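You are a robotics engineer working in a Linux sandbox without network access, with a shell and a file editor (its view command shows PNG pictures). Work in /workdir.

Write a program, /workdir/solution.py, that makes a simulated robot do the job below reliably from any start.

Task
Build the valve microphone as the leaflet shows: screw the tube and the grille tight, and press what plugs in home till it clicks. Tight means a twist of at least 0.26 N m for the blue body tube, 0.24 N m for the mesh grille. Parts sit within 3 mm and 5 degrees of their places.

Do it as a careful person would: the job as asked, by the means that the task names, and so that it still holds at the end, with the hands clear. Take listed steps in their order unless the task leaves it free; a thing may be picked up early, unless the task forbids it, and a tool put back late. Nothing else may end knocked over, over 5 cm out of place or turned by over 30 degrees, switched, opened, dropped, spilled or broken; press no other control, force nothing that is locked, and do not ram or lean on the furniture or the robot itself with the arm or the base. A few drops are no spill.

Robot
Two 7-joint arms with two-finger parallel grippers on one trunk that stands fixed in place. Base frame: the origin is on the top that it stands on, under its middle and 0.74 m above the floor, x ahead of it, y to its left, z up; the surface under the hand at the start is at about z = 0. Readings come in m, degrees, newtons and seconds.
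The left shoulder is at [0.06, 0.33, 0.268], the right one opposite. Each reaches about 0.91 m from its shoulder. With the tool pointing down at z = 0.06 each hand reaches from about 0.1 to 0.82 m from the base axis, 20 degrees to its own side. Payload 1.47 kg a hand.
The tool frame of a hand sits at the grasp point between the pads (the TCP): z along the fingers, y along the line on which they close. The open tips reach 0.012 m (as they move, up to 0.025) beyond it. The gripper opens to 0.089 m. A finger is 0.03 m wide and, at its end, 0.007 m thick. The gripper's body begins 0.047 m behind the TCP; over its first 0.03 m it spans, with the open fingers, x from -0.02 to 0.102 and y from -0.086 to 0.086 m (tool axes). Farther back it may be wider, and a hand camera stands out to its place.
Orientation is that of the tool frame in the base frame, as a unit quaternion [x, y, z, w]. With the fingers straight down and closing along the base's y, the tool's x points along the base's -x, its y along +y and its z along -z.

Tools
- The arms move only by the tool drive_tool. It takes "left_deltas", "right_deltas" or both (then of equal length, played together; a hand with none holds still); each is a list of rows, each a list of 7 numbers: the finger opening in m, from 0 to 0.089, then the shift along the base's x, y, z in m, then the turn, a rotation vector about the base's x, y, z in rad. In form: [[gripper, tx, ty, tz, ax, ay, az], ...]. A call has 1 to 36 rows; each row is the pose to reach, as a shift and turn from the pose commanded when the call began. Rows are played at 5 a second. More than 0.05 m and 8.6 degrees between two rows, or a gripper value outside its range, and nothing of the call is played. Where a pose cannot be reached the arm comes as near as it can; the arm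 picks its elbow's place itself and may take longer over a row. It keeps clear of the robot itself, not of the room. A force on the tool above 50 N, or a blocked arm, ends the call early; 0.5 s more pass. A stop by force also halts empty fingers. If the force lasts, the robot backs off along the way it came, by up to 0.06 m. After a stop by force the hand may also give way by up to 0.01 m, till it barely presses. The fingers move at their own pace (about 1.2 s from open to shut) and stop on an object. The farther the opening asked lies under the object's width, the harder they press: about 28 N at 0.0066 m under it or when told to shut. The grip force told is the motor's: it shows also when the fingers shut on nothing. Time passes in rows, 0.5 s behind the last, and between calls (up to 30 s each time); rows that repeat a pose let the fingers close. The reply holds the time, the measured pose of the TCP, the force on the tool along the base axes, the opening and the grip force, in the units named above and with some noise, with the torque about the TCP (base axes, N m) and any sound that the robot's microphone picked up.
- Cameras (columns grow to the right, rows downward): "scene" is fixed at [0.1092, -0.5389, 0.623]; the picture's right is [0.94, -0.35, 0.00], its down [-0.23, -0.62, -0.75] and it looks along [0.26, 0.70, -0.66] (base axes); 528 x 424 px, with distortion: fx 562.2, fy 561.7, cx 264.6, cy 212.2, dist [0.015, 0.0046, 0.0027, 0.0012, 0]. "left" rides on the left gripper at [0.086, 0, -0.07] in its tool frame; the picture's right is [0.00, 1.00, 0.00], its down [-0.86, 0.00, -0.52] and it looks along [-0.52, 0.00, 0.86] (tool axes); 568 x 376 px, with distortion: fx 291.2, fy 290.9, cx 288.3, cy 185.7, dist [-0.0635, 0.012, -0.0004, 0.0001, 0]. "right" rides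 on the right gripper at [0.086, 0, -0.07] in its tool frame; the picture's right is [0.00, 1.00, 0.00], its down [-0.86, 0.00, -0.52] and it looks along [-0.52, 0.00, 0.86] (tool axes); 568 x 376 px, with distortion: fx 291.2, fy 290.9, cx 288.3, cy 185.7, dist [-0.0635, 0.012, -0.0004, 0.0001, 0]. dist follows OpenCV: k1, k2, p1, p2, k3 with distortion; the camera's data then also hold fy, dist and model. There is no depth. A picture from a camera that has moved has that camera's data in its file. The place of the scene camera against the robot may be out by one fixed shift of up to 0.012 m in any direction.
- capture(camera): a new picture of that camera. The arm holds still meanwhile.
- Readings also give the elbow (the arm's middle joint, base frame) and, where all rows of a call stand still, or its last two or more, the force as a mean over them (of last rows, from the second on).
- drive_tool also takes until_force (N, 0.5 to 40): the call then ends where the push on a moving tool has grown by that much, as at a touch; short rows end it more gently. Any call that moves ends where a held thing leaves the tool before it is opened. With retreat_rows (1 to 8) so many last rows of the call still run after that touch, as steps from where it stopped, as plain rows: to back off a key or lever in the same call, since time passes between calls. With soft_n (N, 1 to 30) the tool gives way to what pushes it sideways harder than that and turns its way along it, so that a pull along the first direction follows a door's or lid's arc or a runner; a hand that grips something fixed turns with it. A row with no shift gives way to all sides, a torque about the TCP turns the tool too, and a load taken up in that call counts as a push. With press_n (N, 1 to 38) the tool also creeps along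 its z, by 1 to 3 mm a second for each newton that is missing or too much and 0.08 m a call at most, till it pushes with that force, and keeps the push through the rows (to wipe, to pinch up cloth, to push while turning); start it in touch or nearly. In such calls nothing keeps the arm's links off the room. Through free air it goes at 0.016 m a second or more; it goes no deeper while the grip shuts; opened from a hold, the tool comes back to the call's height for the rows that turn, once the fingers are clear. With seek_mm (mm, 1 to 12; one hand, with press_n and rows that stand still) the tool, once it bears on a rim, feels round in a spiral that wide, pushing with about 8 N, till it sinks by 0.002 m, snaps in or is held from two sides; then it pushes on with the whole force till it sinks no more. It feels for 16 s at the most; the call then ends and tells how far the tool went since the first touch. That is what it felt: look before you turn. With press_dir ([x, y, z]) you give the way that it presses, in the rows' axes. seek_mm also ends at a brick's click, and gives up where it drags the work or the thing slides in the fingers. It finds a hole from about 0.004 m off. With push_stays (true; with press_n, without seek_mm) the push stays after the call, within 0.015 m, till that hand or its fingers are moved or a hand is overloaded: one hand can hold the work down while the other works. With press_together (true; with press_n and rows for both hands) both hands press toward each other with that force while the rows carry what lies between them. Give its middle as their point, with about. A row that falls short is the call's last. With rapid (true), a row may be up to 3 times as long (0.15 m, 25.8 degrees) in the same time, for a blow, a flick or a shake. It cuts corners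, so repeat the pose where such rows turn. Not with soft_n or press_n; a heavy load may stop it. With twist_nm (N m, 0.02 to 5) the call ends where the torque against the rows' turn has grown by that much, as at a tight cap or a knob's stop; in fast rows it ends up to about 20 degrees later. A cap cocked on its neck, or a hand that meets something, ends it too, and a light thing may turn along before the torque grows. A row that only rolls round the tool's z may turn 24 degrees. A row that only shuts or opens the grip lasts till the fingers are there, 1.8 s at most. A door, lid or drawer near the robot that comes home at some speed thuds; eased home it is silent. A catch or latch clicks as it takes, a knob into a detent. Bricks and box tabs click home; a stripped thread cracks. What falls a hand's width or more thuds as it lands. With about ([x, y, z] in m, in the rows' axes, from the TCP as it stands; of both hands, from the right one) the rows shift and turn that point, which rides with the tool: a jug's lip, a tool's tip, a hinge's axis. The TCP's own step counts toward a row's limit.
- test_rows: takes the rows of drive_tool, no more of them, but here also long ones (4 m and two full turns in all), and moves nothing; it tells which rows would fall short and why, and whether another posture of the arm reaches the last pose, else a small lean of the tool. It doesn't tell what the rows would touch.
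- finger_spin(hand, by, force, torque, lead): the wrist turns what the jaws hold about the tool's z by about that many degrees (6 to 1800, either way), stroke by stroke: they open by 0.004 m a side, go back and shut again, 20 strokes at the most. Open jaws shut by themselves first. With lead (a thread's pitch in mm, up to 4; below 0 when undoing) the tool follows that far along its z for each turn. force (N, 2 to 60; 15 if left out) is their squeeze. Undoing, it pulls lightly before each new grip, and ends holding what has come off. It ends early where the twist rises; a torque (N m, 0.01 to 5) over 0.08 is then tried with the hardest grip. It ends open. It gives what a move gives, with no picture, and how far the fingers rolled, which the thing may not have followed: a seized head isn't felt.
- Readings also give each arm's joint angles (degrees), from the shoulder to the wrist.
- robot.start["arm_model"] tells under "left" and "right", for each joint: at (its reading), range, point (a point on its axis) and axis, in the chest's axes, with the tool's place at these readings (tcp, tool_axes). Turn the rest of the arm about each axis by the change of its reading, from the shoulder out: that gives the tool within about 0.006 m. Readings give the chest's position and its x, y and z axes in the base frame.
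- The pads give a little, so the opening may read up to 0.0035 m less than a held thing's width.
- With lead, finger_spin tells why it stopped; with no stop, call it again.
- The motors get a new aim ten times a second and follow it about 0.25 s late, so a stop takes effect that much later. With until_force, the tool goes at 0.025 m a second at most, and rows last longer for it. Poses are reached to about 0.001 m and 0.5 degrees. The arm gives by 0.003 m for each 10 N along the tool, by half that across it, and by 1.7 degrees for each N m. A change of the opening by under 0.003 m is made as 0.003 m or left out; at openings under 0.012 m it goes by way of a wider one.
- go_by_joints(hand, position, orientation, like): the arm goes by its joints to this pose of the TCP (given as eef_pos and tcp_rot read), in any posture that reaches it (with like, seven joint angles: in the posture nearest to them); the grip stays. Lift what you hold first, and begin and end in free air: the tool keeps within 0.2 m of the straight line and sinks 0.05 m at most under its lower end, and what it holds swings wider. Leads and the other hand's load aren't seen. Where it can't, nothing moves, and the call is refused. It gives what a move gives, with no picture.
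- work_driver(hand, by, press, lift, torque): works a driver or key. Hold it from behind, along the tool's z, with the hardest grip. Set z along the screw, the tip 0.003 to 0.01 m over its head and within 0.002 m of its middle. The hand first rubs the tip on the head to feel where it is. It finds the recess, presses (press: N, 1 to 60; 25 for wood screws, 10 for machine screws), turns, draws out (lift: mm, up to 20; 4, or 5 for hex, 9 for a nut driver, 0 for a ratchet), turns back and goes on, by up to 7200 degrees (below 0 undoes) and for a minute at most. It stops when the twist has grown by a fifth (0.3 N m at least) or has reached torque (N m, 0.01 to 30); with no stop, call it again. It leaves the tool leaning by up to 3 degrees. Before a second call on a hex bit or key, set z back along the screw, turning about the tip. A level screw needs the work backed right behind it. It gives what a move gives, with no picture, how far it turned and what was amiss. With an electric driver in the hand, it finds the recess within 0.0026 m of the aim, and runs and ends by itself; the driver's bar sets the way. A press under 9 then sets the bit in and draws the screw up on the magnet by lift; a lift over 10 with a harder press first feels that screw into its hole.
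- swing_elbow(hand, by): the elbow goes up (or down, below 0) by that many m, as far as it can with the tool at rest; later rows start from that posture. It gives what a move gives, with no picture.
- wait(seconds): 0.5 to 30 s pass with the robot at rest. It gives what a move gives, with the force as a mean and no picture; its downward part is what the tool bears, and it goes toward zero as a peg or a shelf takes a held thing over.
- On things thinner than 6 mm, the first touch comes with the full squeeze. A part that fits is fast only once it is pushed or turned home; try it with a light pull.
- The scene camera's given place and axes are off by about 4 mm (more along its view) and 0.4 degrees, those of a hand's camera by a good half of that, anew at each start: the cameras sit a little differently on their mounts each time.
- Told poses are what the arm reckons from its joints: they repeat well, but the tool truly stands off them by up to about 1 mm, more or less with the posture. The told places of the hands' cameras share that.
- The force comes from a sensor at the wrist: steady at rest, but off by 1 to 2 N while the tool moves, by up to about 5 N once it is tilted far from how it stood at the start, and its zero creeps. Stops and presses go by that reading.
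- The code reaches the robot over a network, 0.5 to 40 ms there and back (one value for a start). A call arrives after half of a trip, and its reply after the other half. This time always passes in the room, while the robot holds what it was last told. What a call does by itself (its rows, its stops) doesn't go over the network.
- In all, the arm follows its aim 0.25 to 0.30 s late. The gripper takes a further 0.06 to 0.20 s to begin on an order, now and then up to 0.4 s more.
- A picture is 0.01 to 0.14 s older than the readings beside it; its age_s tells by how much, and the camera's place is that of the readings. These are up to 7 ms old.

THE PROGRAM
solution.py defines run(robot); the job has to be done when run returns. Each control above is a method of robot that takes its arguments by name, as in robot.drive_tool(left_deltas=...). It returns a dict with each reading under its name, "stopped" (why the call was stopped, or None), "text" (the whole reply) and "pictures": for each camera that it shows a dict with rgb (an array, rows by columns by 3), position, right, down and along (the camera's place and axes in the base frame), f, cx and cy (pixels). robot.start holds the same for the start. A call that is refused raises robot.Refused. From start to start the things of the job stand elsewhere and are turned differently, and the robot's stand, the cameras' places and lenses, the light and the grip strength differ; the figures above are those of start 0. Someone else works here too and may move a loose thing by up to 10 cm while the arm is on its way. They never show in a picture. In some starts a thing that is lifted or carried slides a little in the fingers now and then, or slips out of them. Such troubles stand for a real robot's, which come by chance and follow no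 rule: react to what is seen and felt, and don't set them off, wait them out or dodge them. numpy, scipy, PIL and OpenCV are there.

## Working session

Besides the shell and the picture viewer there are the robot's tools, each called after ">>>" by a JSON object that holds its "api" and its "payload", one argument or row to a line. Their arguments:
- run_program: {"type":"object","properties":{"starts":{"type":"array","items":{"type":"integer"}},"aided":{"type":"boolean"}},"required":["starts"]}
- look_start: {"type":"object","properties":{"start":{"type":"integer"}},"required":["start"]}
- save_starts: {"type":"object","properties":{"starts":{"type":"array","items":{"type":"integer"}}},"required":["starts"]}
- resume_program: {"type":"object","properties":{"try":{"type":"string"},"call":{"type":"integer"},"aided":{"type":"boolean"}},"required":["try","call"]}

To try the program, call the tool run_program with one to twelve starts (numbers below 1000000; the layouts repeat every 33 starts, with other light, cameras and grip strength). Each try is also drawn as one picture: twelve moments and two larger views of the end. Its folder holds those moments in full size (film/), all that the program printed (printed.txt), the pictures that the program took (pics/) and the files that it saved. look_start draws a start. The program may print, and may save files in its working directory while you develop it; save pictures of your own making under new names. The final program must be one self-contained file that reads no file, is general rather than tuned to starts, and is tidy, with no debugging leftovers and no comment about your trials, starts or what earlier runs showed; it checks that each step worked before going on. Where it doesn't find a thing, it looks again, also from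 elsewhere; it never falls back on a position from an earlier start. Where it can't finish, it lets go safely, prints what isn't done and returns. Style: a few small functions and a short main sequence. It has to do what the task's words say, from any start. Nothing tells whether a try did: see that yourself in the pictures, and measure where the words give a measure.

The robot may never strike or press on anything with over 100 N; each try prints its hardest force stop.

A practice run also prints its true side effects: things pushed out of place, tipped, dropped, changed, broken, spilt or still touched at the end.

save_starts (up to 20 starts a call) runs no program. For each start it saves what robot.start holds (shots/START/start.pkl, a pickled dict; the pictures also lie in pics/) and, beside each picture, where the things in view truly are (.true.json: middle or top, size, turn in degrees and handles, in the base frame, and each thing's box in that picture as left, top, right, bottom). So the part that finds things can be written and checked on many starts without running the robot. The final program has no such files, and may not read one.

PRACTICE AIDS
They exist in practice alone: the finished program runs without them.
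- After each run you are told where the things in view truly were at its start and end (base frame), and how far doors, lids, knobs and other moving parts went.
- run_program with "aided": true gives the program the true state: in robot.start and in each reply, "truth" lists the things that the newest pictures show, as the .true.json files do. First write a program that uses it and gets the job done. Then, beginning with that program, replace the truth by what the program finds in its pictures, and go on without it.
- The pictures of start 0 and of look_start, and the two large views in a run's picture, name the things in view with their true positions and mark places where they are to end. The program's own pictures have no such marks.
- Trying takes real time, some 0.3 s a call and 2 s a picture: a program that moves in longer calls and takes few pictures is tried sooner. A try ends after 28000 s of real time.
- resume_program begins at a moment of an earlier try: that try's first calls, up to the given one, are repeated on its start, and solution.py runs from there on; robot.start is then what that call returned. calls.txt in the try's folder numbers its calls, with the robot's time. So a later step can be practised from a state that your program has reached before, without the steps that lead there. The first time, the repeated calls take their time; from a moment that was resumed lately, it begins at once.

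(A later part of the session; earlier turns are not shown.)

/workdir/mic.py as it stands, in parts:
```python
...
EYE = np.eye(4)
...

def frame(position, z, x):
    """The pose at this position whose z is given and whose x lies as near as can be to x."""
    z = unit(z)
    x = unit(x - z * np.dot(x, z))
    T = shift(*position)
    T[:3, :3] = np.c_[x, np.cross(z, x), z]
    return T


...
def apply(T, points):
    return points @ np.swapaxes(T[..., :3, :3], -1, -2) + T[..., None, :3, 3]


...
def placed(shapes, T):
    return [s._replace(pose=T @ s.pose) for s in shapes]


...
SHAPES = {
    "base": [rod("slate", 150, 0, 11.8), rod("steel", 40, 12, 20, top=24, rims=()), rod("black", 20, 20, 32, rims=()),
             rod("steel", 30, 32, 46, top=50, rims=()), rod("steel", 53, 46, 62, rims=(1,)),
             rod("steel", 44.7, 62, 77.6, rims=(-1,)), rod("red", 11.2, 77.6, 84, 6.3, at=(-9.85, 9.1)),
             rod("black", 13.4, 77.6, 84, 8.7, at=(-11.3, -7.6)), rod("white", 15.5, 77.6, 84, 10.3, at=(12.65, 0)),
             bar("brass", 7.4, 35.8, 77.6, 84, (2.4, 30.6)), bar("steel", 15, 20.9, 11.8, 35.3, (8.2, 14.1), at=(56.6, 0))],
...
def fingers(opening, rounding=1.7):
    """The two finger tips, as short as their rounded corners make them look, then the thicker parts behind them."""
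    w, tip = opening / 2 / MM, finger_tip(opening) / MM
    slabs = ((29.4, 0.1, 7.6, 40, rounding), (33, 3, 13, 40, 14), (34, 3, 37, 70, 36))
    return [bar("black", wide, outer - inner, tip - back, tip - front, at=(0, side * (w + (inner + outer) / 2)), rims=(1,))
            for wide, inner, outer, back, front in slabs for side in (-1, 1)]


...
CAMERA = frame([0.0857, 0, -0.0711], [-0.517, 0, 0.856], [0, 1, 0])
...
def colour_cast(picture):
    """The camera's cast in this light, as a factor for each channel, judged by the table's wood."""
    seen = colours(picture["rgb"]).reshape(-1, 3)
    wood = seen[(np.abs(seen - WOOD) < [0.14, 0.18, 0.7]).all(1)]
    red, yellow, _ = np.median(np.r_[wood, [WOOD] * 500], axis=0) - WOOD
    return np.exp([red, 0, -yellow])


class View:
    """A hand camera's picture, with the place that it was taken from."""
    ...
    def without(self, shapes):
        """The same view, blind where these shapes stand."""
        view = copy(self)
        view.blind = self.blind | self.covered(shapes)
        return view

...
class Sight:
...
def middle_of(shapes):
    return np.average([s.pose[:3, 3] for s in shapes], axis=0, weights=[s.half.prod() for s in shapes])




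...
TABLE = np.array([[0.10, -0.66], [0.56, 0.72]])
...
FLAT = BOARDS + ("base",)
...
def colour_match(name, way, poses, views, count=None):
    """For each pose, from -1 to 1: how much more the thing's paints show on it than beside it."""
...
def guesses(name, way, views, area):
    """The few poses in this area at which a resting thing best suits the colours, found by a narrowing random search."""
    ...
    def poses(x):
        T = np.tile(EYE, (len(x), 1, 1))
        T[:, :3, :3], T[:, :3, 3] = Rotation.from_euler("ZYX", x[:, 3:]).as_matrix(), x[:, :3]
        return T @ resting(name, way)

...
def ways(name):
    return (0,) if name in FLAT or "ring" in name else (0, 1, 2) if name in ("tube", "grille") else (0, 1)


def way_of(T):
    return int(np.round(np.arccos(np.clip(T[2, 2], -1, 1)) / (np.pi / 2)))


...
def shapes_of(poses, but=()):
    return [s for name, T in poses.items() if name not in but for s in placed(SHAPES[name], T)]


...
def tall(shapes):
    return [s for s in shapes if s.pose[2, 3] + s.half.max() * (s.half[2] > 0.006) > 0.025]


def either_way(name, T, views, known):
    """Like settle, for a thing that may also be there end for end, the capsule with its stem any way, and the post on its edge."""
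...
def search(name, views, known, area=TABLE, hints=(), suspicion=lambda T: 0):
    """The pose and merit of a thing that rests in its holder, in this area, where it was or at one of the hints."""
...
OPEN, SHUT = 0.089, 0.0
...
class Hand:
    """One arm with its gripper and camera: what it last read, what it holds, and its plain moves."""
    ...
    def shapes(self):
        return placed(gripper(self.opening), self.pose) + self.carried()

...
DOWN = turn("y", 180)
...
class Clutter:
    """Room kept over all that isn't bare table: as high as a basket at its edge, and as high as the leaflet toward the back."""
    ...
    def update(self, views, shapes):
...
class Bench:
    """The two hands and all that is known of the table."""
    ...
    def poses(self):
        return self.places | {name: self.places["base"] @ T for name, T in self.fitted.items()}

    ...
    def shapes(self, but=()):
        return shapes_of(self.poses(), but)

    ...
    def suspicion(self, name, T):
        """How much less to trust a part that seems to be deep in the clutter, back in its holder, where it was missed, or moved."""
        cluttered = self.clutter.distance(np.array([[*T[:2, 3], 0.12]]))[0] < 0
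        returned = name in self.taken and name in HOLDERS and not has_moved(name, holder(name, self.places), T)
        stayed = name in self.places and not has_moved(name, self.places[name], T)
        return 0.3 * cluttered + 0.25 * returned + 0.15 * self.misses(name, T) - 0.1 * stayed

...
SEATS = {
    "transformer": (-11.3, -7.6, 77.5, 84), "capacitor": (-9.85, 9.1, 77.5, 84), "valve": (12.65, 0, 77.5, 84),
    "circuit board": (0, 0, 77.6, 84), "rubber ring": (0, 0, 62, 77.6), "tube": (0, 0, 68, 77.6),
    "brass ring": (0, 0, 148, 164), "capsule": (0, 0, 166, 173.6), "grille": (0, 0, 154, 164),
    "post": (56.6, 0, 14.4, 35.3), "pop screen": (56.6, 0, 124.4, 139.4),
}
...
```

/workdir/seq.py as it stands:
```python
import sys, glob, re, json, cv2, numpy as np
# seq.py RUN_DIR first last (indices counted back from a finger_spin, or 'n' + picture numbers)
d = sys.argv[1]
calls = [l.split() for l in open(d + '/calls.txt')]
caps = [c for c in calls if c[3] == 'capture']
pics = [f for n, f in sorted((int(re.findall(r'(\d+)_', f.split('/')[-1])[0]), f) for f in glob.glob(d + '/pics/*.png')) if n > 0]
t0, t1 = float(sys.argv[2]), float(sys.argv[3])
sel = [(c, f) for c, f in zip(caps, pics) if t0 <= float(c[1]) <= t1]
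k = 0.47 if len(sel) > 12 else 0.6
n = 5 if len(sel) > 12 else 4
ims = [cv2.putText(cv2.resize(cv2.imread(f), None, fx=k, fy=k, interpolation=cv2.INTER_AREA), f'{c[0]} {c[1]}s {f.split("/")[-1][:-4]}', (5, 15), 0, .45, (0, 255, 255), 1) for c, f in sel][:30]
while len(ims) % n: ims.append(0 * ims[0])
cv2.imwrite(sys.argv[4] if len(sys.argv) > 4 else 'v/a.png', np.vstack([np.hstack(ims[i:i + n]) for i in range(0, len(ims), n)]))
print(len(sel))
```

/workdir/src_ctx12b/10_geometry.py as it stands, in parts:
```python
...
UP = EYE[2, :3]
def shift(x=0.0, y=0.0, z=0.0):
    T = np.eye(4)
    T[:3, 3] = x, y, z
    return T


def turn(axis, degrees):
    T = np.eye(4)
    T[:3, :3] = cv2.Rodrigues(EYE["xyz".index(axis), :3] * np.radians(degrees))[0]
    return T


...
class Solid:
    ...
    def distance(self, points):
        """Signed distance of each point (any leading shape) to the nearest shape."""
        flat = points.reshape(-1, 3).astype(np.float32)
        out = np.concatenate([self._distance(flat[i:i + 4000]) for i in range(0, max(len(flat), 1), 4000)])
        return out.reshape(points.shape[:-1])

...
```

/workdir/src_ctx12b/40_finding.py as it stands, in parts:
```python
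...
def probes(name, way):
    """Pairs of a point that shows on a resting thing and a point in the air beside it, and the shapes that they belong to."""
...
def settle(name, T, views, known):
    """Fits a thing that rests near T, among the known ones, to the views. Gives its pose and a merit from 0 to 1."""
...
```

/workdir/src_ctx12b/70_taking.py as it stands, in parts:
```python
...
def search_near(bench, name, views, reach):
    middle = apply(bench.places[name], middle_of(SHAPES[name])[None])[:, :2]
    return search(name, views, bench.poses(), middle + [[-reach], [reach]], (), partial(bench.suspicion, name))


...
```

View /workdir/v/a.png

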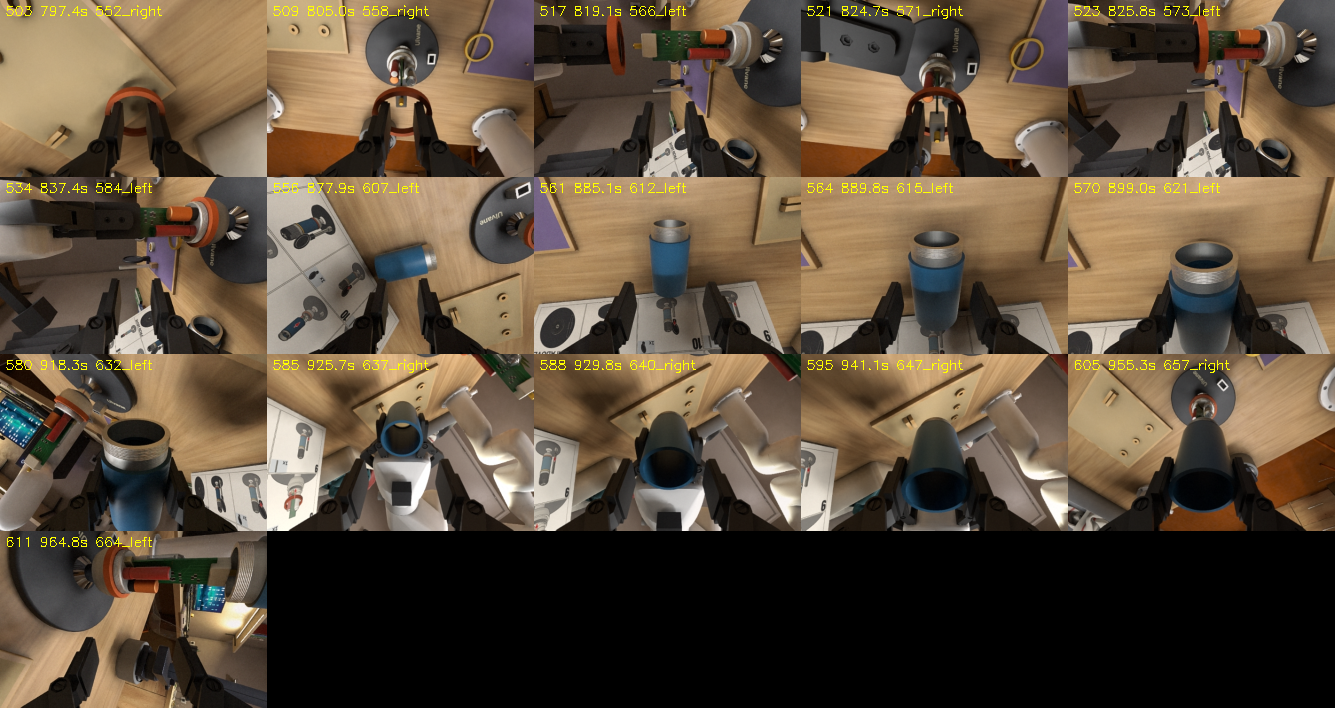

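View /workdir/v/b.png

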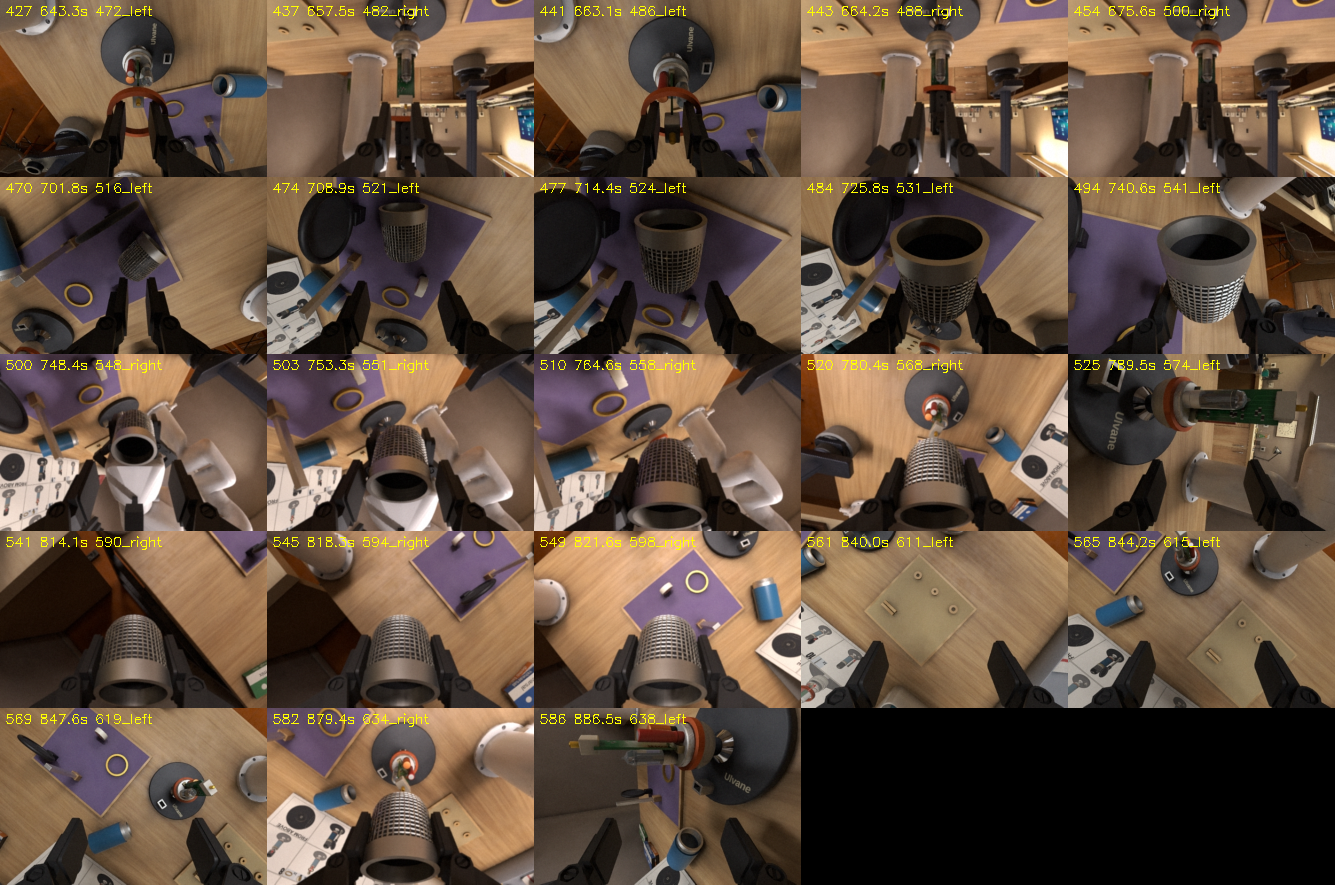

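```bash
cd /workdir; export OMP_NUM_THREADS=1; cat > off.py <<'EOF'
import glob, re, json, cv2, numpy as np, pickle
import mic
from mic import *
def pics(d):
    return [f for n, f in sorted((int(re.findall(r'(\d+)_', f.split('/')[-1])[0]), f) for f in glob.glob(d + '/pics/*.png')) if n > 0]
def picture(f):
    c = json.load(open(f.replace('.png', '.json')))
    c['rgb'] = cv2.imread(f)[..., ::-1].copy()
    return c
def cam(c):
    return frame(c['position'], c['along'], np.array(c['right']))
TOLD = frame([0.086, 0, -0.07], [-0.517, 0, 0.856], [0, 1, 0])
class H:
    calibrate = Hand.calibrate
    def __init__(self, d, side):
        self.cast, self.mount = colour_cast(picture(f'{d}/pics/000_{side}.png')), EYE
        c = picture(f'{d}/pics/000_{side}.png')
        tool = DOWN.copy()
        rel = inv(tool) @ cam(c); rel[:3, 3] = [0.086, 0, -0.07]
        self.rel = rel
    def view(self, f, opening=OPEN):
        c = picture(f)
        pose = cam(c) @ inv(self.rel)
        v = View(c, pose @ CAMERA @ self.mount, placed(fingers(opening), pose), self.cast)
        v.tool = pose
        return v
def stock(d):
    hands = {s: H(d, s) for s in ('left', 'right')}
    fs = pics(d)[:6]
    views = []
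    for side, part in (('right', fs[:3]), ('left', fs[3:])):
        seen = [hands[side].view(f, 0.0887) for f in part]
        hands[side].calibrate(seen)
        views += seen
    b = Bench.__new__(Bench)
    b.places, b.fitted, b.clutter, b.missed, b.taken, b.hands = {}, {}, Clutter(), [], set(), []
    for name in FLAT:
        b.places[name], merit = search(name, views, b.places)
    b.clutter.update(views, b.shapes())
    return hands, views, b
def mid(name, T): return np.round(apply(T, middle_of(SHAPES[name])[None])[0], 3)
EOF
cat > t98.py <<'EOF'
import sys; from off import *
d = sys.argv[1]
hands, views, b = stock(d)
for name in SHAPES:
    if name in SEATS:
        if name in ('tube', 'grille'):
            vs = [v.without(tall(shapes_of(b.poses(), [name]))) for v in views]
            opts = [(colour_match(name, way, T[None], vs)[0], b.suspicion(name, T), T) for way in ways(name) for T in guesses(name, way, vs, TABLE)]
            for m, s, T in sorted(opts, key=lambda o: -o[0])[:6]:
                T2, me = either_way(name, T, vs, b.poses())
                print('   ', name, mid(name, T), way_of(T), 'colour %.2f susp %.2f' % (m, s), '-> merit %.2f susp %.2f' % (me, b.suspicion(name, T2)), np.round(T2[:3, 2], 2))
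        b.places[name], merit = search(name, views, b.poses(), TABLE, [], partial(b.suspicion, name))
        print(name, mid(name, b.places[name]), np.round(b.places[name][:3, 2], 2), round(merit, 2))
EOF
(python t98.py runs/045_start231 > v/o1.txt 2>&1 &  python t98.py runs/045_start225 > v/o2.txt 2>&1; wait); cat v/o1.txt; echo; cat v/o2.txt
```

```text
    tube [0.436 0.055 0.027] 1 colour 0.77 susp 0.00 -> merit 0.57 susp 0.00 [-0.92  0.36  0.13]
    tube [0.247 0.138 0.03 ] 1 colour 0.55 susp 0.00 -> merit 0.27 susp 0.00 [1.   0.07 0.03]
    tube [0.27  0.203 0.028] 1 colour 0.52 susp 0.00 -> merit 0.26 susp 0.00 [ 0.35 -0.9  -0.26]
    tube [0.453 0.048 0.051] 0 colour 0.51 susp 0.00 -> merit 0.29 susp 0.00 [ 0.12 -0.09  0.99]
    tube [0.432 0.059 0.053] 2 colour 0.49 susp 0.00 -> merit 0.22 susp 0.00 [ 0.1   0.07 -0.99]
    tube [0.248 0.224 0.05 ] 0 colour 0.41 susp 0.00 -> merit 0.22 susp 0.00 [0.11 0.13 0.99]
tube [0.431 0.058 0.033] [-0.92  0.36  0.16] 0.59
pop screen [ 0.371 -0.128  0.066] [-0. -0.  1.] 0.66
post [ 0.37  -0.045  0.072] [ 0.   -0.01  1.  ] 0.67
    grille [ 0.296 -0.135  0.032] 0 colour 0.58 susp 0.00 -> merit 0.26 susp 0.00 [-0.03  0.04  1.  ]
    grille [ 0.299 -0.136  0.031] 1 colour 0.56 susp 0.00 -> merit 0.46 susp 0.00 [-0.29  0.96  0.  ]
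    grille [0.254 0.214 0.028] 1 colour 0.42 susp 0.00 -> merit 0.25 susp 0.00 [-0.15 -0.99 -0.02]
    grille [0.412 0.067 0.031] 1 colour 0.40 susp 0.00 -> merit 0.28 susp 0.00 [-0.93  0.37 -0.08]
    grille [0.404 0.07  0.03 ] 0 colour 0.38 susp 0.00 -> merit 0.24 susp 0.00 [0.17 0.22 0.96]
    grille [0.456 0.052 0.043] 2 colour 0.35 susp 0.00 -> merit 0.36 susp 0.00 [-0.19  0.   -0.98]
grille [ 0.299 -0.137  0.036] [-0.28  0.96 -0.07] 0.44
circuit board [0.34  0.54  0.009] [-0.51  0.85 -0.11] 0.78
rubber ring [0.346 0.455 0.013] [ 0.01 -0.01  1.  ] 0.86
brass ring [0.283 0.014 0.016] [ 0.14 -0.05  0.99] 0.61
capsule [ 0.251 -0.058  0.033] [ 0. -0.  1.] 0.72
capacitor [0.417 0.397 0.015] [ 0.66  0.76 -0.02] 0.8
transformer [0.292 0.339 0.016] [ 0.97 -0.25 -0.03] 0.79
valve [0.268 0.497 0.038] [0. 0. 1.] 0.65

    tube [ 0.44  -0.041  0.028] 1 colour 0.78 susp 0.30 -> merit 0.64 susp 0.30 [-1.    0.08 -0.01]
    tube [ 0.283 -0.439  0.03 ] 1 colour 0.55 susp 0.00 -> merit 0.30 susp 0.00 [ 0.28 -0.93 -0.22]
    tube [ 0.451 -0.043  0.046] 2 colour 0.52 susp 0.00 -> merit 0.32 susp 0.00 [ 0.47  0.09 -0.88]
    tube [ 0.427 -0.044  0.05 ] 2 colour 0.48 susp 0.00 -> merit 0.29 susp 0.00 [-0.    0.13 -0.99]
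    tube [ 0.428 -0.043  0.043] 0 colour 0.47 susp 0.00 -> merit 0.28 susp 0.00 [ 0.01 -0.19  0.98]
    tube [ 0.294 -0.476  0.03 ] 1 colour 0.47 susp 0.00 -> merit 0.40 susp 0.00 [-0.3   0.94  0.14]
tube [ 0.433 -0.04   0.026] [-1.    0.08 -0.01] 0.65
pop screen [ 0.371 -0.38   0.066] [-0.01  0.    1.  ] 0.7
post [ 0.371 -0.297  0.071] [0. 0. 1.] 0.9
    grille [ 0.289 -0.455  0.029] 1 colour 0.76 susp 0.00 -> merit 0.60 susp 0.00 [ 0.3  -0.93 -0.19]
    grille [ 0.288 -0.448  0.034] 0 colour 0.64 susp 0.00 -> merit 0.40 susp 0.00 [ 0.22 -0.15  0.96]
    grille [ 0.293 -0.47   0.035] 0 colour 0.52 susp 0.00 -> merit 0.34 susp 0.00 [0.04 0.14 0.99]
    grille [ 0.269 -0.038  0.033] 1 colour 0.47 susp 0.00 -> merit 0.23 susp 0.00 [-0.8  -0.41 -0.44]
    grille [ 0.294 -0.457  0.04 ] 2 colour 0.46 susp 0.00 -> merit 0.36 susp 0.00 [ 0.2  -0.19  0.96]
    grille [0.492 0.07  0.034] 1 colour 0.42 susp 0.00 -> merit 0.20 susp 0.00 [ 0.9  -0.42 -0.14]
grille [ 0.289 -0.456  0.03 ] [ 0.3  -0.93 -0.2 ] 0.61
circuit board [0.416 0.08  0.009] [-0.91 -0.42  0.01] 0.7
rubber ring [0.389 0.255 0.014] [0.03 0.02 1.  ] 0.85
brass ring [ 0.268 -0.188  0.013] [0.01 0.02 1.  ] 0.81
capsule [ 0.319 -0.338  0.015] [-0.69  0.72  0.01] 0.82
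capacitor [0.246 0.084 0.015] [ 0.04 -1.   -0.01] 0.8
transformer [0.414 0.17  0.017] [ 0.22 -0.97 -0.03] 0.76
valve [0.226 0.329 0.008] [-0.97 -0.25 -0.02] 0.64
```

```bash
cd /workdir; export OMP_NUM_THREADS=1; cat > t99.py <<'EOF'
import sys; from off import *
d = 'runs/045_start225'
hands, views, b = stock(d)
for name in ('tube', 'pop screen', 'post', 'grille'):
    b.places[name], merit = search(name, views, b.poses(), TABLE, [], partial(b.suspicion, name))
    print(name, mid(name, b.places[name]), np.round(b.places[name][:3, 2], 2), round(merit, 2))
T = frame([0.433 + 0.043, -0.04 - 0.0035, 0.026], [-1, 0.08, 0], UP)
middle = shift(*middle_of(SHAPES['tube']))
print(middle_of(SHAPES['tube']))
vs = [hands['left'].view(f'{d}/pics/{n}_left.png', o) for n, o in ((607, 0.03), (612, 0.064), (615, 0.064))]
for use in ([0], [1], [0, 1], [2], [0, 1, 2]):
    V = [vs[i] for i in use]
    out = []
    for flip in (0, 180):
        P = T @ middle @ turn('x', flip) @ inv(middle)
        P, m = settle('tube', P, V, b.poses())
        out += ['flip %d: merit %.2f colour %.2f susp %.2f' % (flip, m, colour_match('tube', 1, P[None], V)[0], b.suspicion('tube', P)), mid('tube', P), np.round(P[:3, 3], 3)]
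    print(use, *out)
EOF
python t99.py
```

```text
tube [ 0.433 -0.04   0.026] [-1.    0.08 -0.01] 0.64
pop screen [ 0.371 -0.38   0.066] [-0.01  0.    1.  ] 0.73
post [ 0.371 -0.297  0.071] [0. 0. 1.] 0.87
grille [ 0.289 -0.457  0.03 ] [ 0.31 -0.93 -0.18] 0.61
[0.         0.         0.04663761]
[0] flip 0: merit 0.62 colour 0.59 susp 0.20 [ 0.432 -0.038  0.026] [ 0.479 -0.043  0.027] flip 180: merit 0.39 colour 0.46 susp 0.00 [ 0.431 -0.038  0.026] [ 0.385 -0.034  0.026]
[1] flip 0: merit 0.54 colour 0.56 susp 0.20 [ 0.432 -0.039  0.026] [ 0.479 -0.043  0.026] flip 180: merit 0.36 colour 0.49 susp 0.00 [ 0.429 -0.038  0.027] [ 0.383 -0.035  0.025]
[0, 1] flip 0: merit 0.60 colour 0.63 susp 0.20 [ 0.432 -0.039  0.026] [ 0.479 -0.043  0.026] flip 180: merit 0.36 colour 0.53 susp 0.00 [ 0.43  -0.038  0.027] [ 0.383 -0.035  0.026]
[2] flip 0: merit 0.54 colour 0.53 susp 0.20 [ 0.432 -0.039  0.027] [ 0.479 -0.043  0.027] flip 180: merit 0.37 colour 0.46 susp 0.00 [ 0.43  -0.039  0.028] [ 0.384 -0.035  0.025]
[0, 1, 2] flip 0: merit 0.60 colour 0.62 susp 0.20 [ 0.432 -0.039  0.027] [ 0.478 -0.043  0.027] flip 180: merit 0.38 colour 0.55 susp 0.00 [ 0.43  -0.039  0.028] [ 0.384 -0.034  0.025]
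```

```bash
cd /workdir; export OMP_NUM_THREADS=1; cat > t99.py <<'EOF'
import sys; from off import *
d = 'runs/045_start225'
hands, views, b0 = stock(d)
vs = [hands['left'].view(f'{d}/pics/{n}_left.png', o) for n, o in ((607, 0.03), (612, 0.064), (615, 0.064))]
def show(tag, T, m): return '%s %s %s %.2f |' % (tag, mid('tube', T), np.round(T[:3, 2], 1), m)
import copy as cp
for seed in range(int(sys.argv[1]), int(sys.argv[1]) + 5):
    mic.RANDOM = np.random.default_rng(seed)
    b = cp.deepcopy(b0); out = []
    b.places['tube'], m = search('tube', views, b.poses(), TABLE, [], partial(b.suspicion, 'tube')); out.append(show('stock', b.places['tube'], m))
    b.clutter.update([], b.shapes())
    b.places['tube'], m = search_near(b, 'tube', vs[:1], 0.12); out.append(show('look', b.places['tube'], m))
    b.places['tube'], m = search_near(b, 'tube', vs[:2], 0.05); out.append(show('near', b.places['tube'], m))
    print(*out, flush=True)
EOF
(python t99.py 0 > v/o1.txt 2>&1 &  python t99.py 10 > v/o2.txt 2>&1; wait); cat v/o1.txt v/o2.txt; awk '$2>835 && $2<900' runs/045_start225/calls.txt | awk '{printf "%s:%s:%s ", $1,$2,substr($4,1,4)}'
```

```text
stock [ 0.433 -0.04   0.026] [-1.   0.1 -0. ] 0.66 | look [ 0.432 -0.038  0.026] [-1.   0.1 -0. ] 0.64 | near [ 0.432 -0.039  0.026] [-1.   0.1 -0. ] 0.63 |
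stock [ 0.433 -0.04   0.026] [-1.   0.1 -0. ] 0.66 | look [ 0.432 -0.038  0.026] [-1.   0.1  0. ] 0.64 | near [ 0.432 -0.039  0.026] [-1.   0.1 -0. ] 0.62 |
stock [ 0.433 -0.04   0.026] [-1.   0.1 -0. ] 0.66 | look [ 0.432 -0.038  0.026] [-1.   0.1 -0. ] 0.63 | near [ 0.432 -0.039  0.026] [-1.   0.1 -0. ] 0.63 |
stock [ 0.433 -0.04   0.026] [-1.   0.1 -0. ] 0.66 | look [ 0.432 -0.038  0.026] [-1.   0.1 -0. ] 0.64 | near [ 0.432 -0.039  0.026] [-1.   0.1 -0. ] 0.63 |
stock [ 0.433 -0.04   0.026] [-1.   0.1 -0. ] 0.66 | look [ 0.432 -0.038  0.026] [-1.   0.1 -0. ] 0.65 | near [ 0.432 -0.039  0.026] [-1.   0.1 -0. ] 0.63 |
stock [ 0.445 -0.041  0.026] [ 1.  -0.1 -0. ] 0.56 | look [ 0.432 -0.038  0.026] [-1.   0.1 -0. ] 0.66 | near [ 0.432 -0.039  0.026] [-1.   0.1 -0. ] 0.62 |
stock [ 0.445 -0.041  0.026] [ 1.  -0.1 -0. ] 0.56 | look [ 0.445 -0.039  0.026] [ 1.  -0.1 -0. ] 0.57 | near [ 0.445 -0.04   0.027] [ 1.  -0.1 -0. ] 0.59 |
stock [ 0.448 -0.041  0.053] [ 0.4 -0.1  0.9] 0.34 | look [ 0.432 -0.038  0.026] [-1.   0.1 -0. ] 0.67 | near [ 0.432 -0.039  0.026] [-1.   0.1 -0. ] 0.62 |
stock [ 0.445 -0.041  0.026] [ 1.  -0.1 -0. ] 0.56 | look [ 0.445 -0.039  0.026] [ 1.  -0.1 -0. ] 0.60 | near [ 0.445 -0.04   0.026] [ 1.  -0.1 -0. ] 0.58 |
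stock [ 0.445 -0.041  0.026] [ 1.  -0.1 -0. ] 0.56 | look [ 0.445 -0.039  0.026] [ 1.  -0.1 -0. ] 0.61 | near [ 0.445 -0.04   0.027] [ 1.  -0.1 -0. ] 0.58 |
532:836.4:driv 533:837.4:wait 534:837.4:capt 535:840.3:driv 536:843.0:go_b 537:844.6:go_b 538:846.3:go_b 539:847.9:go_b 540:850.2:go_b 541:852.1:go_b 542:853.6:driv 543:855.0:go_b 544:857.1:go_b 545:859.2:go_b 546:860.7:go_b 547:862.6:go_b 548:864.4:go_b 549:866.3:go_b 550:868.1:go_b 551:869.9:go_b 552:872.2:go_b 553:874.5:go_b 554:876.9:go_b 555:877.9:wait 556:877.9:capt 557:880.9:go_b 558:882.4:go_b 559:884.1:driv 560:885.1:wait 561:885.1:capt 562:888.8:driv 563:889.8:wait 564:889.8:capt 565:891.2:driv 566:894.0:driv 567:895.8:driv 568:898.0:driv 569:899.0:wait 570:899.0:capt 
```

```bash
cd /workdir; export OMP_NUM_THREADS=1; cat > t100.py <<'EOF'
import sys; from off import *
d = 'runs/045_start231'
hands, views, b = stock(d)
def show(tag, T, m): return '%s %s %s %.2f clutter %.3f|' % (tag, mid('tube', T), np.round(T[:3, 2], 1), m, b.clutter.distance(np.array([[*T[:2, 3], 0.12]]))[0])
for seed in range(int(sys.argv[1]), int(sys.argv[1]) + 8):
    mic.RANDOM = np.random.default_rng(seed); probes.cache_clear()
    print(show('stock', *search('tube', views, b.poses(), TABLE, [], partial(b.suspicion, 'tube'))), flush=True)
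EOF
(python t100.py 0 > v/o1.txt 2>&1 &  python t100.py 10 > v/o2.txt 2>&1; wait); cat v/o1.txt v/o2.txt; python seq.py runs/045_start231 0 60 v/a.png
```

```text
stock [0.431 0.058 0.033] [-0.9  0.4  0.2] 0.57 clutter 0.055|
stock [0.431 0.058 0.033] [-0.9  0.4  0.2] 0.59 clutter 0.055|
stock [0.431 0.058 0.032] [-0.9  0.4  0.1] 0.57 clutter 0.055|
stock [0.431 0.058 0.033] [-0.9  0.4  0.2] 0.59 clutter 0.055|
stock [0.43  0.059 0.033] [-0.9  0.4  0.2] 0.57 clutter 0.055|
stock [0.431 0.058 0.033] [-0.9  0.4  0.2] 0.59 clutter 0.055|
stock [0.431 0.058 0.033] [-0.9  0.4  0.2] 0.60 clutter 0.055|
stock [0.431 0.058 0.033] [-0.9  0.4  0.2] 0.59 clutter 0.055|
stock [0.431 0.058 0.033] [-0.9  0.4  0.2] 0.59 clutter 0.055|
stock [0.431 0.058 0.033] [-0.9  0.4  0.2] 0.60 clutter 0.055|
stock [0.431 0.058 0.033] [-0.9  0.4  0.2] 0.59 clutter 0.055|
stock [0.431 0.058 0.033] [-0.9  0.4  0.2] 0.58 clutter 0.055|
stock [0.431 0.058 0.033] [-0.9  0.4  0.2] 0.59 clutter 0.055|
stock [0.431 0.058 0.033] [-0.9  0.4  0.2] 0.61 clutter 0.055|
stock [0.431 0.058 0.033] [-0.9  0.4  0.2] 0.59 clutter 0.055|
stock [0.431 0.058 0.033] [-0.9  0.4  0.2] 0.60 clutter 0.055|
4
```

View /workdir/v/a.png

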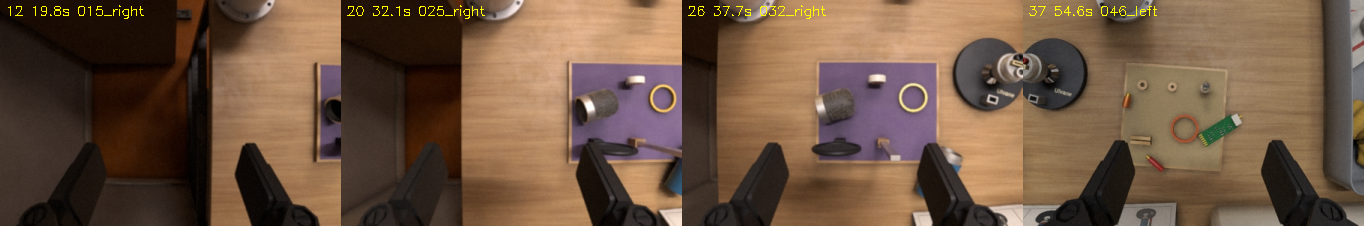

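```bash
cd /workdir; export OMP_NUM_THREADS=1; sed -i 's/int(sys.argv\[1\]) + 8/int(sys.argv[1]) + 25/' t100.py; (python t100.py 100 > v/o1.txt 2>&1 &  python t100.py 200 > v/o2.txt 2>&1; wait); cat v/o1.txt v/o2.txt | grep -v "stock \[0.43"; python seq.py runs/045_start231 1560 1960 v/a.png
```

```text
37
```

View /workdir/v/a.png

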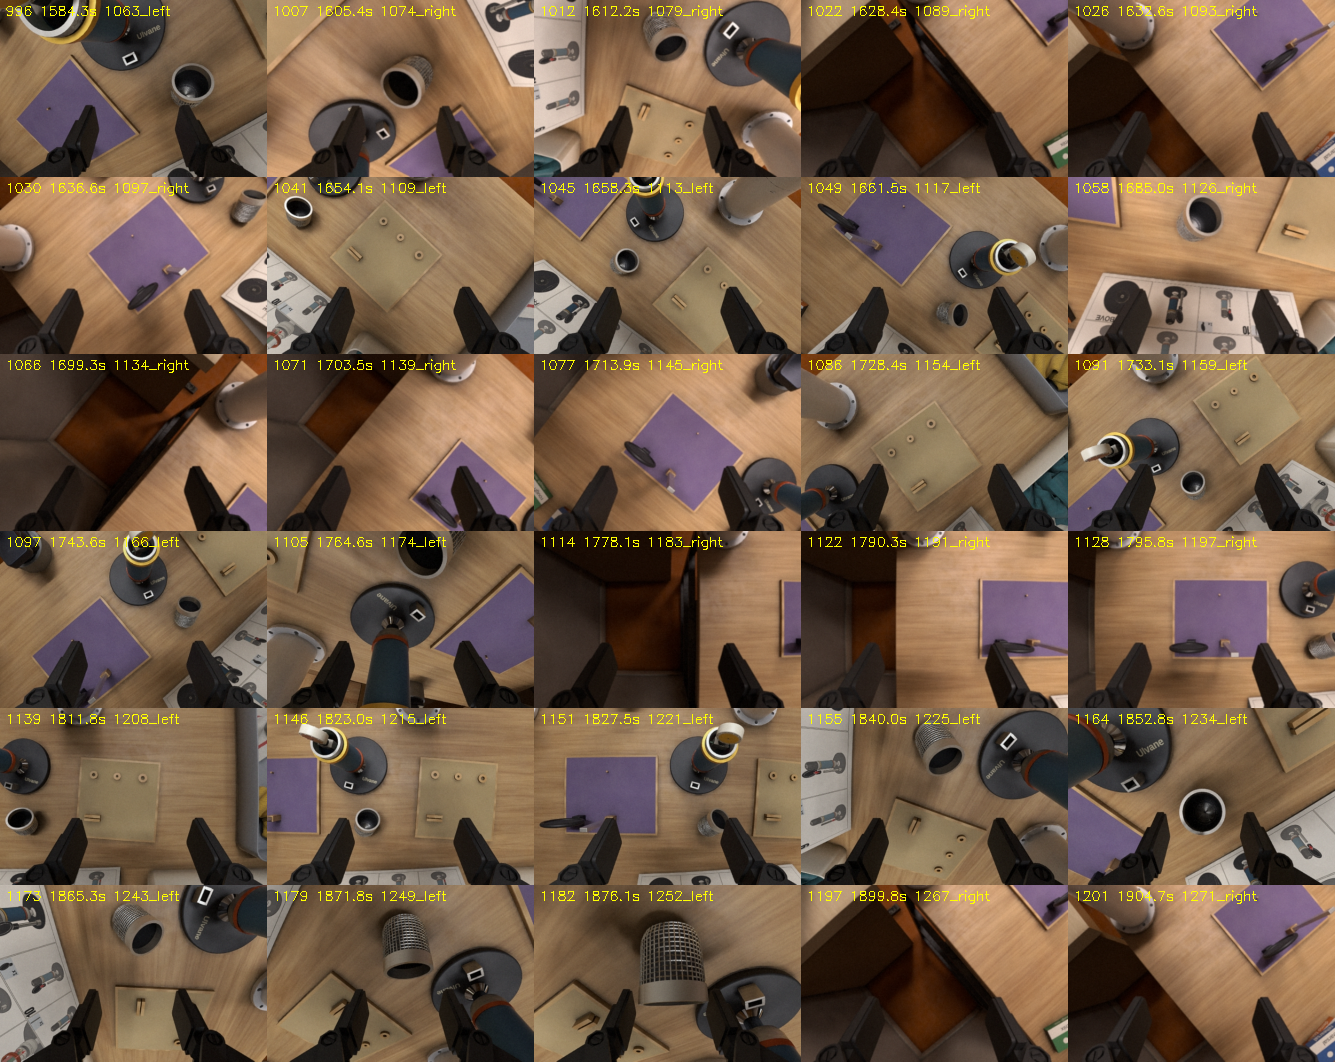

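```bash
cd /workdir; md5sum solution.py final_solution.py; wc -l solution.py; python lint.py solution.py; grep -nE "open\(|\.save\(|imwrite|pickle|truth|np\.load" solution.py; grep -nEi "#.*(trial|start [0-9]|run [0-9]|debug|earlier run)" solution.py; ls runs | tail -5; ls runs/045
```

```text
1da4fde5b7efa3b0288905fb0abf7ca2  solution.py
1da4fde5b7efa3b0288905fb0abf7ca2  final_solution.py
2055 solution.py
unused def run
triple blanks 0 max line 147 lines 2055
045_start231
045_start232
045_start250
045_start254
045_start263ls: cannot access 'runs/045': No such file or directory
```

```bash
cd /workdir; sed -n 1,60p solution.py; echo ......; tail -n 120 solution.py
```

```text
"""Builds the valve microphone of the leaflet.

The hand cameras find the parts by fitting models of them to the pictures. Each part is taken, passed to the other hand if
it lay on its side, held true over its place under both cameras, and felt in. Plugs are pressed till they click, and threads
are turned till they are tight. After a mishap the table is surveyed anew and the step is taken again.
"""
from collections import namedtuple
from copy import copy
from functools import cache, partial
from itertools import product

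import cv2
import numpy as np
from numpy.linalg import inv, norm
from scipy.ndimage import distance_transform_edt, gaussian_filter
from scipy.spatial import KDTree
from scipy.spatial.transform import Rotation

# ---------------------------------------------------------------- geometry

MM = 0.001
EYE = np.eye(4)
UP = EYE[2, :3]


def shift(x=0.0, y=0.0, z=0.0):
    T = np.eye(4)
    T[:3, 3] = x, y, z
    return T


def turn(axis, degrees):
    T = np.eye(4)
    T[:3, :3] = cv2.Rodrigues(EYE["xyz".index(axis), :3] * np.radians(degrees))[0]
    return T


def frame(position, z, x):
    """The pose at this position whose z is given and whose x lies as near as can be to x."""
    z = unit(z)
    x = unit(x - z * np.dot(x, z))
    T = shift(*position)
    T[:3, :3] = np.c_[x, np.cross(z, x), z]
    return T


def nudge(T, step):
    """T shifted by step[:3] and turned about its own origin by step[3:], both in the outer axes."""
    out = shift(*(T[:3, 3] + step[:3]))
    out[:3, :3] = cv2.Rodrigues(np.array(step[3:], float))[0] @ T[:3, :3]
    return out


def about(pivot, step):
    """The motion that makes this step in the pivot's own axes."""
    return pivot @ nudge(EYE, step) @ inv(pivot)


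def step_between(A, B):
    """The step with which nudge takes A to B."""
......
    bench.places["base"] = turn_base(T, [hand.look()], bench.built())


def hardship(bench, T):
    """How hard the hardest of the remaining parts would be to fit if the base stood at this pose."""
    trial, costs = copy(bench), []
    trial.places, trial.fitted = {"base": T}, dict(bench.fitted)
    while name := trial.next_part():
        costs += [min(min(fitting_costs(trial, hand, name).values()) for hand in bench.hands)]
        trial.fitted[name] = seat_of(name)
    return max(costs)


def best_slide(bench):
    """The shift of the base that makes fitting easiest, and keeps its foot clear of all else."""
    things = Solid(bench.shapes(["base", *bench.fitted]))
    slides = np.array([turn("z", bearing) @ shift(x=length) @ turn("z", -bearing) for length in (0.02, 0.038) for bearing in range(-90, 91, 30)])
    feet = apply(slides @ bench.places["base"], skin(SHAPES["base"][0], 0.005)).reshape(-1, 3)
    room = np.minimum(things.distance(feet), bench.clutter.distance(feet)).reshape(len(slides), -1)
    cost = 2 * crowding(room, 0.015) + 20 * norm(slides[:, :3, 3], axis=1)
    return choose(slides, cost, lambda k: [hardship(bench, slides[i] @ bench.places["base"]) for i in k], "the base is hemmed in")


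def slide_base(bench, slide):
    """Takes the base by its head, if a hand gets at that, and slides it over the table."""
    grasps = [g for g in top_grasps("base") if g.opening > g.width + 0.01]
    poses, opening = bench.places["base"] @ np.array([g.pose for g in grasps]), grasps[0].opening
    costs = [bench.effort(hand, poses, opening, (0, 0.06)) + bench.effort(hand, slide @ poses, opening, (0, 0.06), ["base", *bench.fitted])
             + [g.cost for g in grasps] for hand in bench.hands]
    side, best = np.unravel_index(np.argmin(costs), np.shape(costs))
    if costs[side][best] < NEVER:
        hand = bench.hands[side]
        straddle(bench, hand, grasps[best].pose, opening)
        start = hand.pose
        hand.set_grip(grasps[best].width - 0.011)
        hand.move(slide @ start, 0.002, until_force=25)
        hand.release(0.012)
        bench.places["base"] = bench.judged = shift(*(hand.pose - start)[:2, 3]) @ bench.places["base"]
        bench.rise(hand)
        find_base(bench, hand)


def make_room(bench):
    """Slides the base a little where it is found too close to the robot for some part to be fitted with ease."""
    if norm((bench.places["base"] - bench.judged)[:2, 3]) > 0.015 and not any(hand.load for hand in bench.hands):
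        if len(bench.hands[0].mishaps) < 3 and len(bench.fitted) < 4 and hardship(bench, bench.places["base"]) > 4:
            slide_base(bench, best_slide(bench))
        bench.judged = bench.places["base"]


# ---------------------------------------------------------------- the job

ATTEMPTS = 10


def draw_back(bench, keep):
    """Takes both hands clear after something went amiss. A part stays in the hand only if it is to be kept."""
    for hand in sorted(bench.hands, key=lambda hand: bool(hand.load)):
        if not hand.load and hand.other.load and norm((hand.pose - hand.other.pose)[:3, 3]) < 0.1:
            hand.release(0.006)
            hand.move(hand.pose @ shift(z=-0.06), 0.005, until_force=8)
        elif not hand.load and hand.pose[2, 3] < 0.06:
            hand.release(0.004)
        bench.rise(hand)
    for hand in bench.hands:
        if hand.load and not keep or not hand.load and hand.opening > hand.grip + 0.004:
            put_down(bench, hand)


def fit_part(bench, name):
    if name in bench.fitted:
        return
    make_room(bench)
    hand, seat = fetch(bench, name)
    present(bench, hand, seat)
    if name in FALLS:
        let_fall(bench, hand, seat)
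    else:
        enter(bench, hand, seat)
        (lay_down if name in THREADED or "ring" in name else press_home)(bench, hand, seat)
    bench.fitted[name] = seat
    bench.rise(hand)
    bench.park(hand.other)


def stand_clear(bench, _):
    """Leaves both hands empty and away from the work."""
    draw_back(bench, keep=False)
    for hand in bench.hands:
        bench.park(hand)


def persist(bench, step, name):
    """Takes a step; after each mishap it draws back, surveys the table anew and tries again. Tells whether the step got done."""
    for attempt in range(ATTEMPTS):
        try:
            if attempt:
                draw_back(bench, keep=attempt % 3 > 0)
            if attempt or not bench.places:
                take_stock(bench)
            step(bench, name)
        except (Trouble, bench.robot.Refused) as trouble:
            print(f"{name}: {trouble}")
            for hand in bench.hands:
                hand.mishaps.append(hand.aim)
        else:
            for hand in bench.hands:
                hand.mishaps.clear()
            return True
    return False


def run(robot):
    bench = Bench(robot)
    steps = [(step, name) for name in SEATS for step in ([fit_part, tighten] if name in THREADED else [fit_part])]
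    while steps and persist(bench, *steps[0]):
        steps.pop(0)
    persist(bench, stand_clear, "hands")
    if steps:
        print("not done:", ", ".join(f"{'tightening' if step is tighten else 'fitting'} the {name}" for step, name in steps))
```

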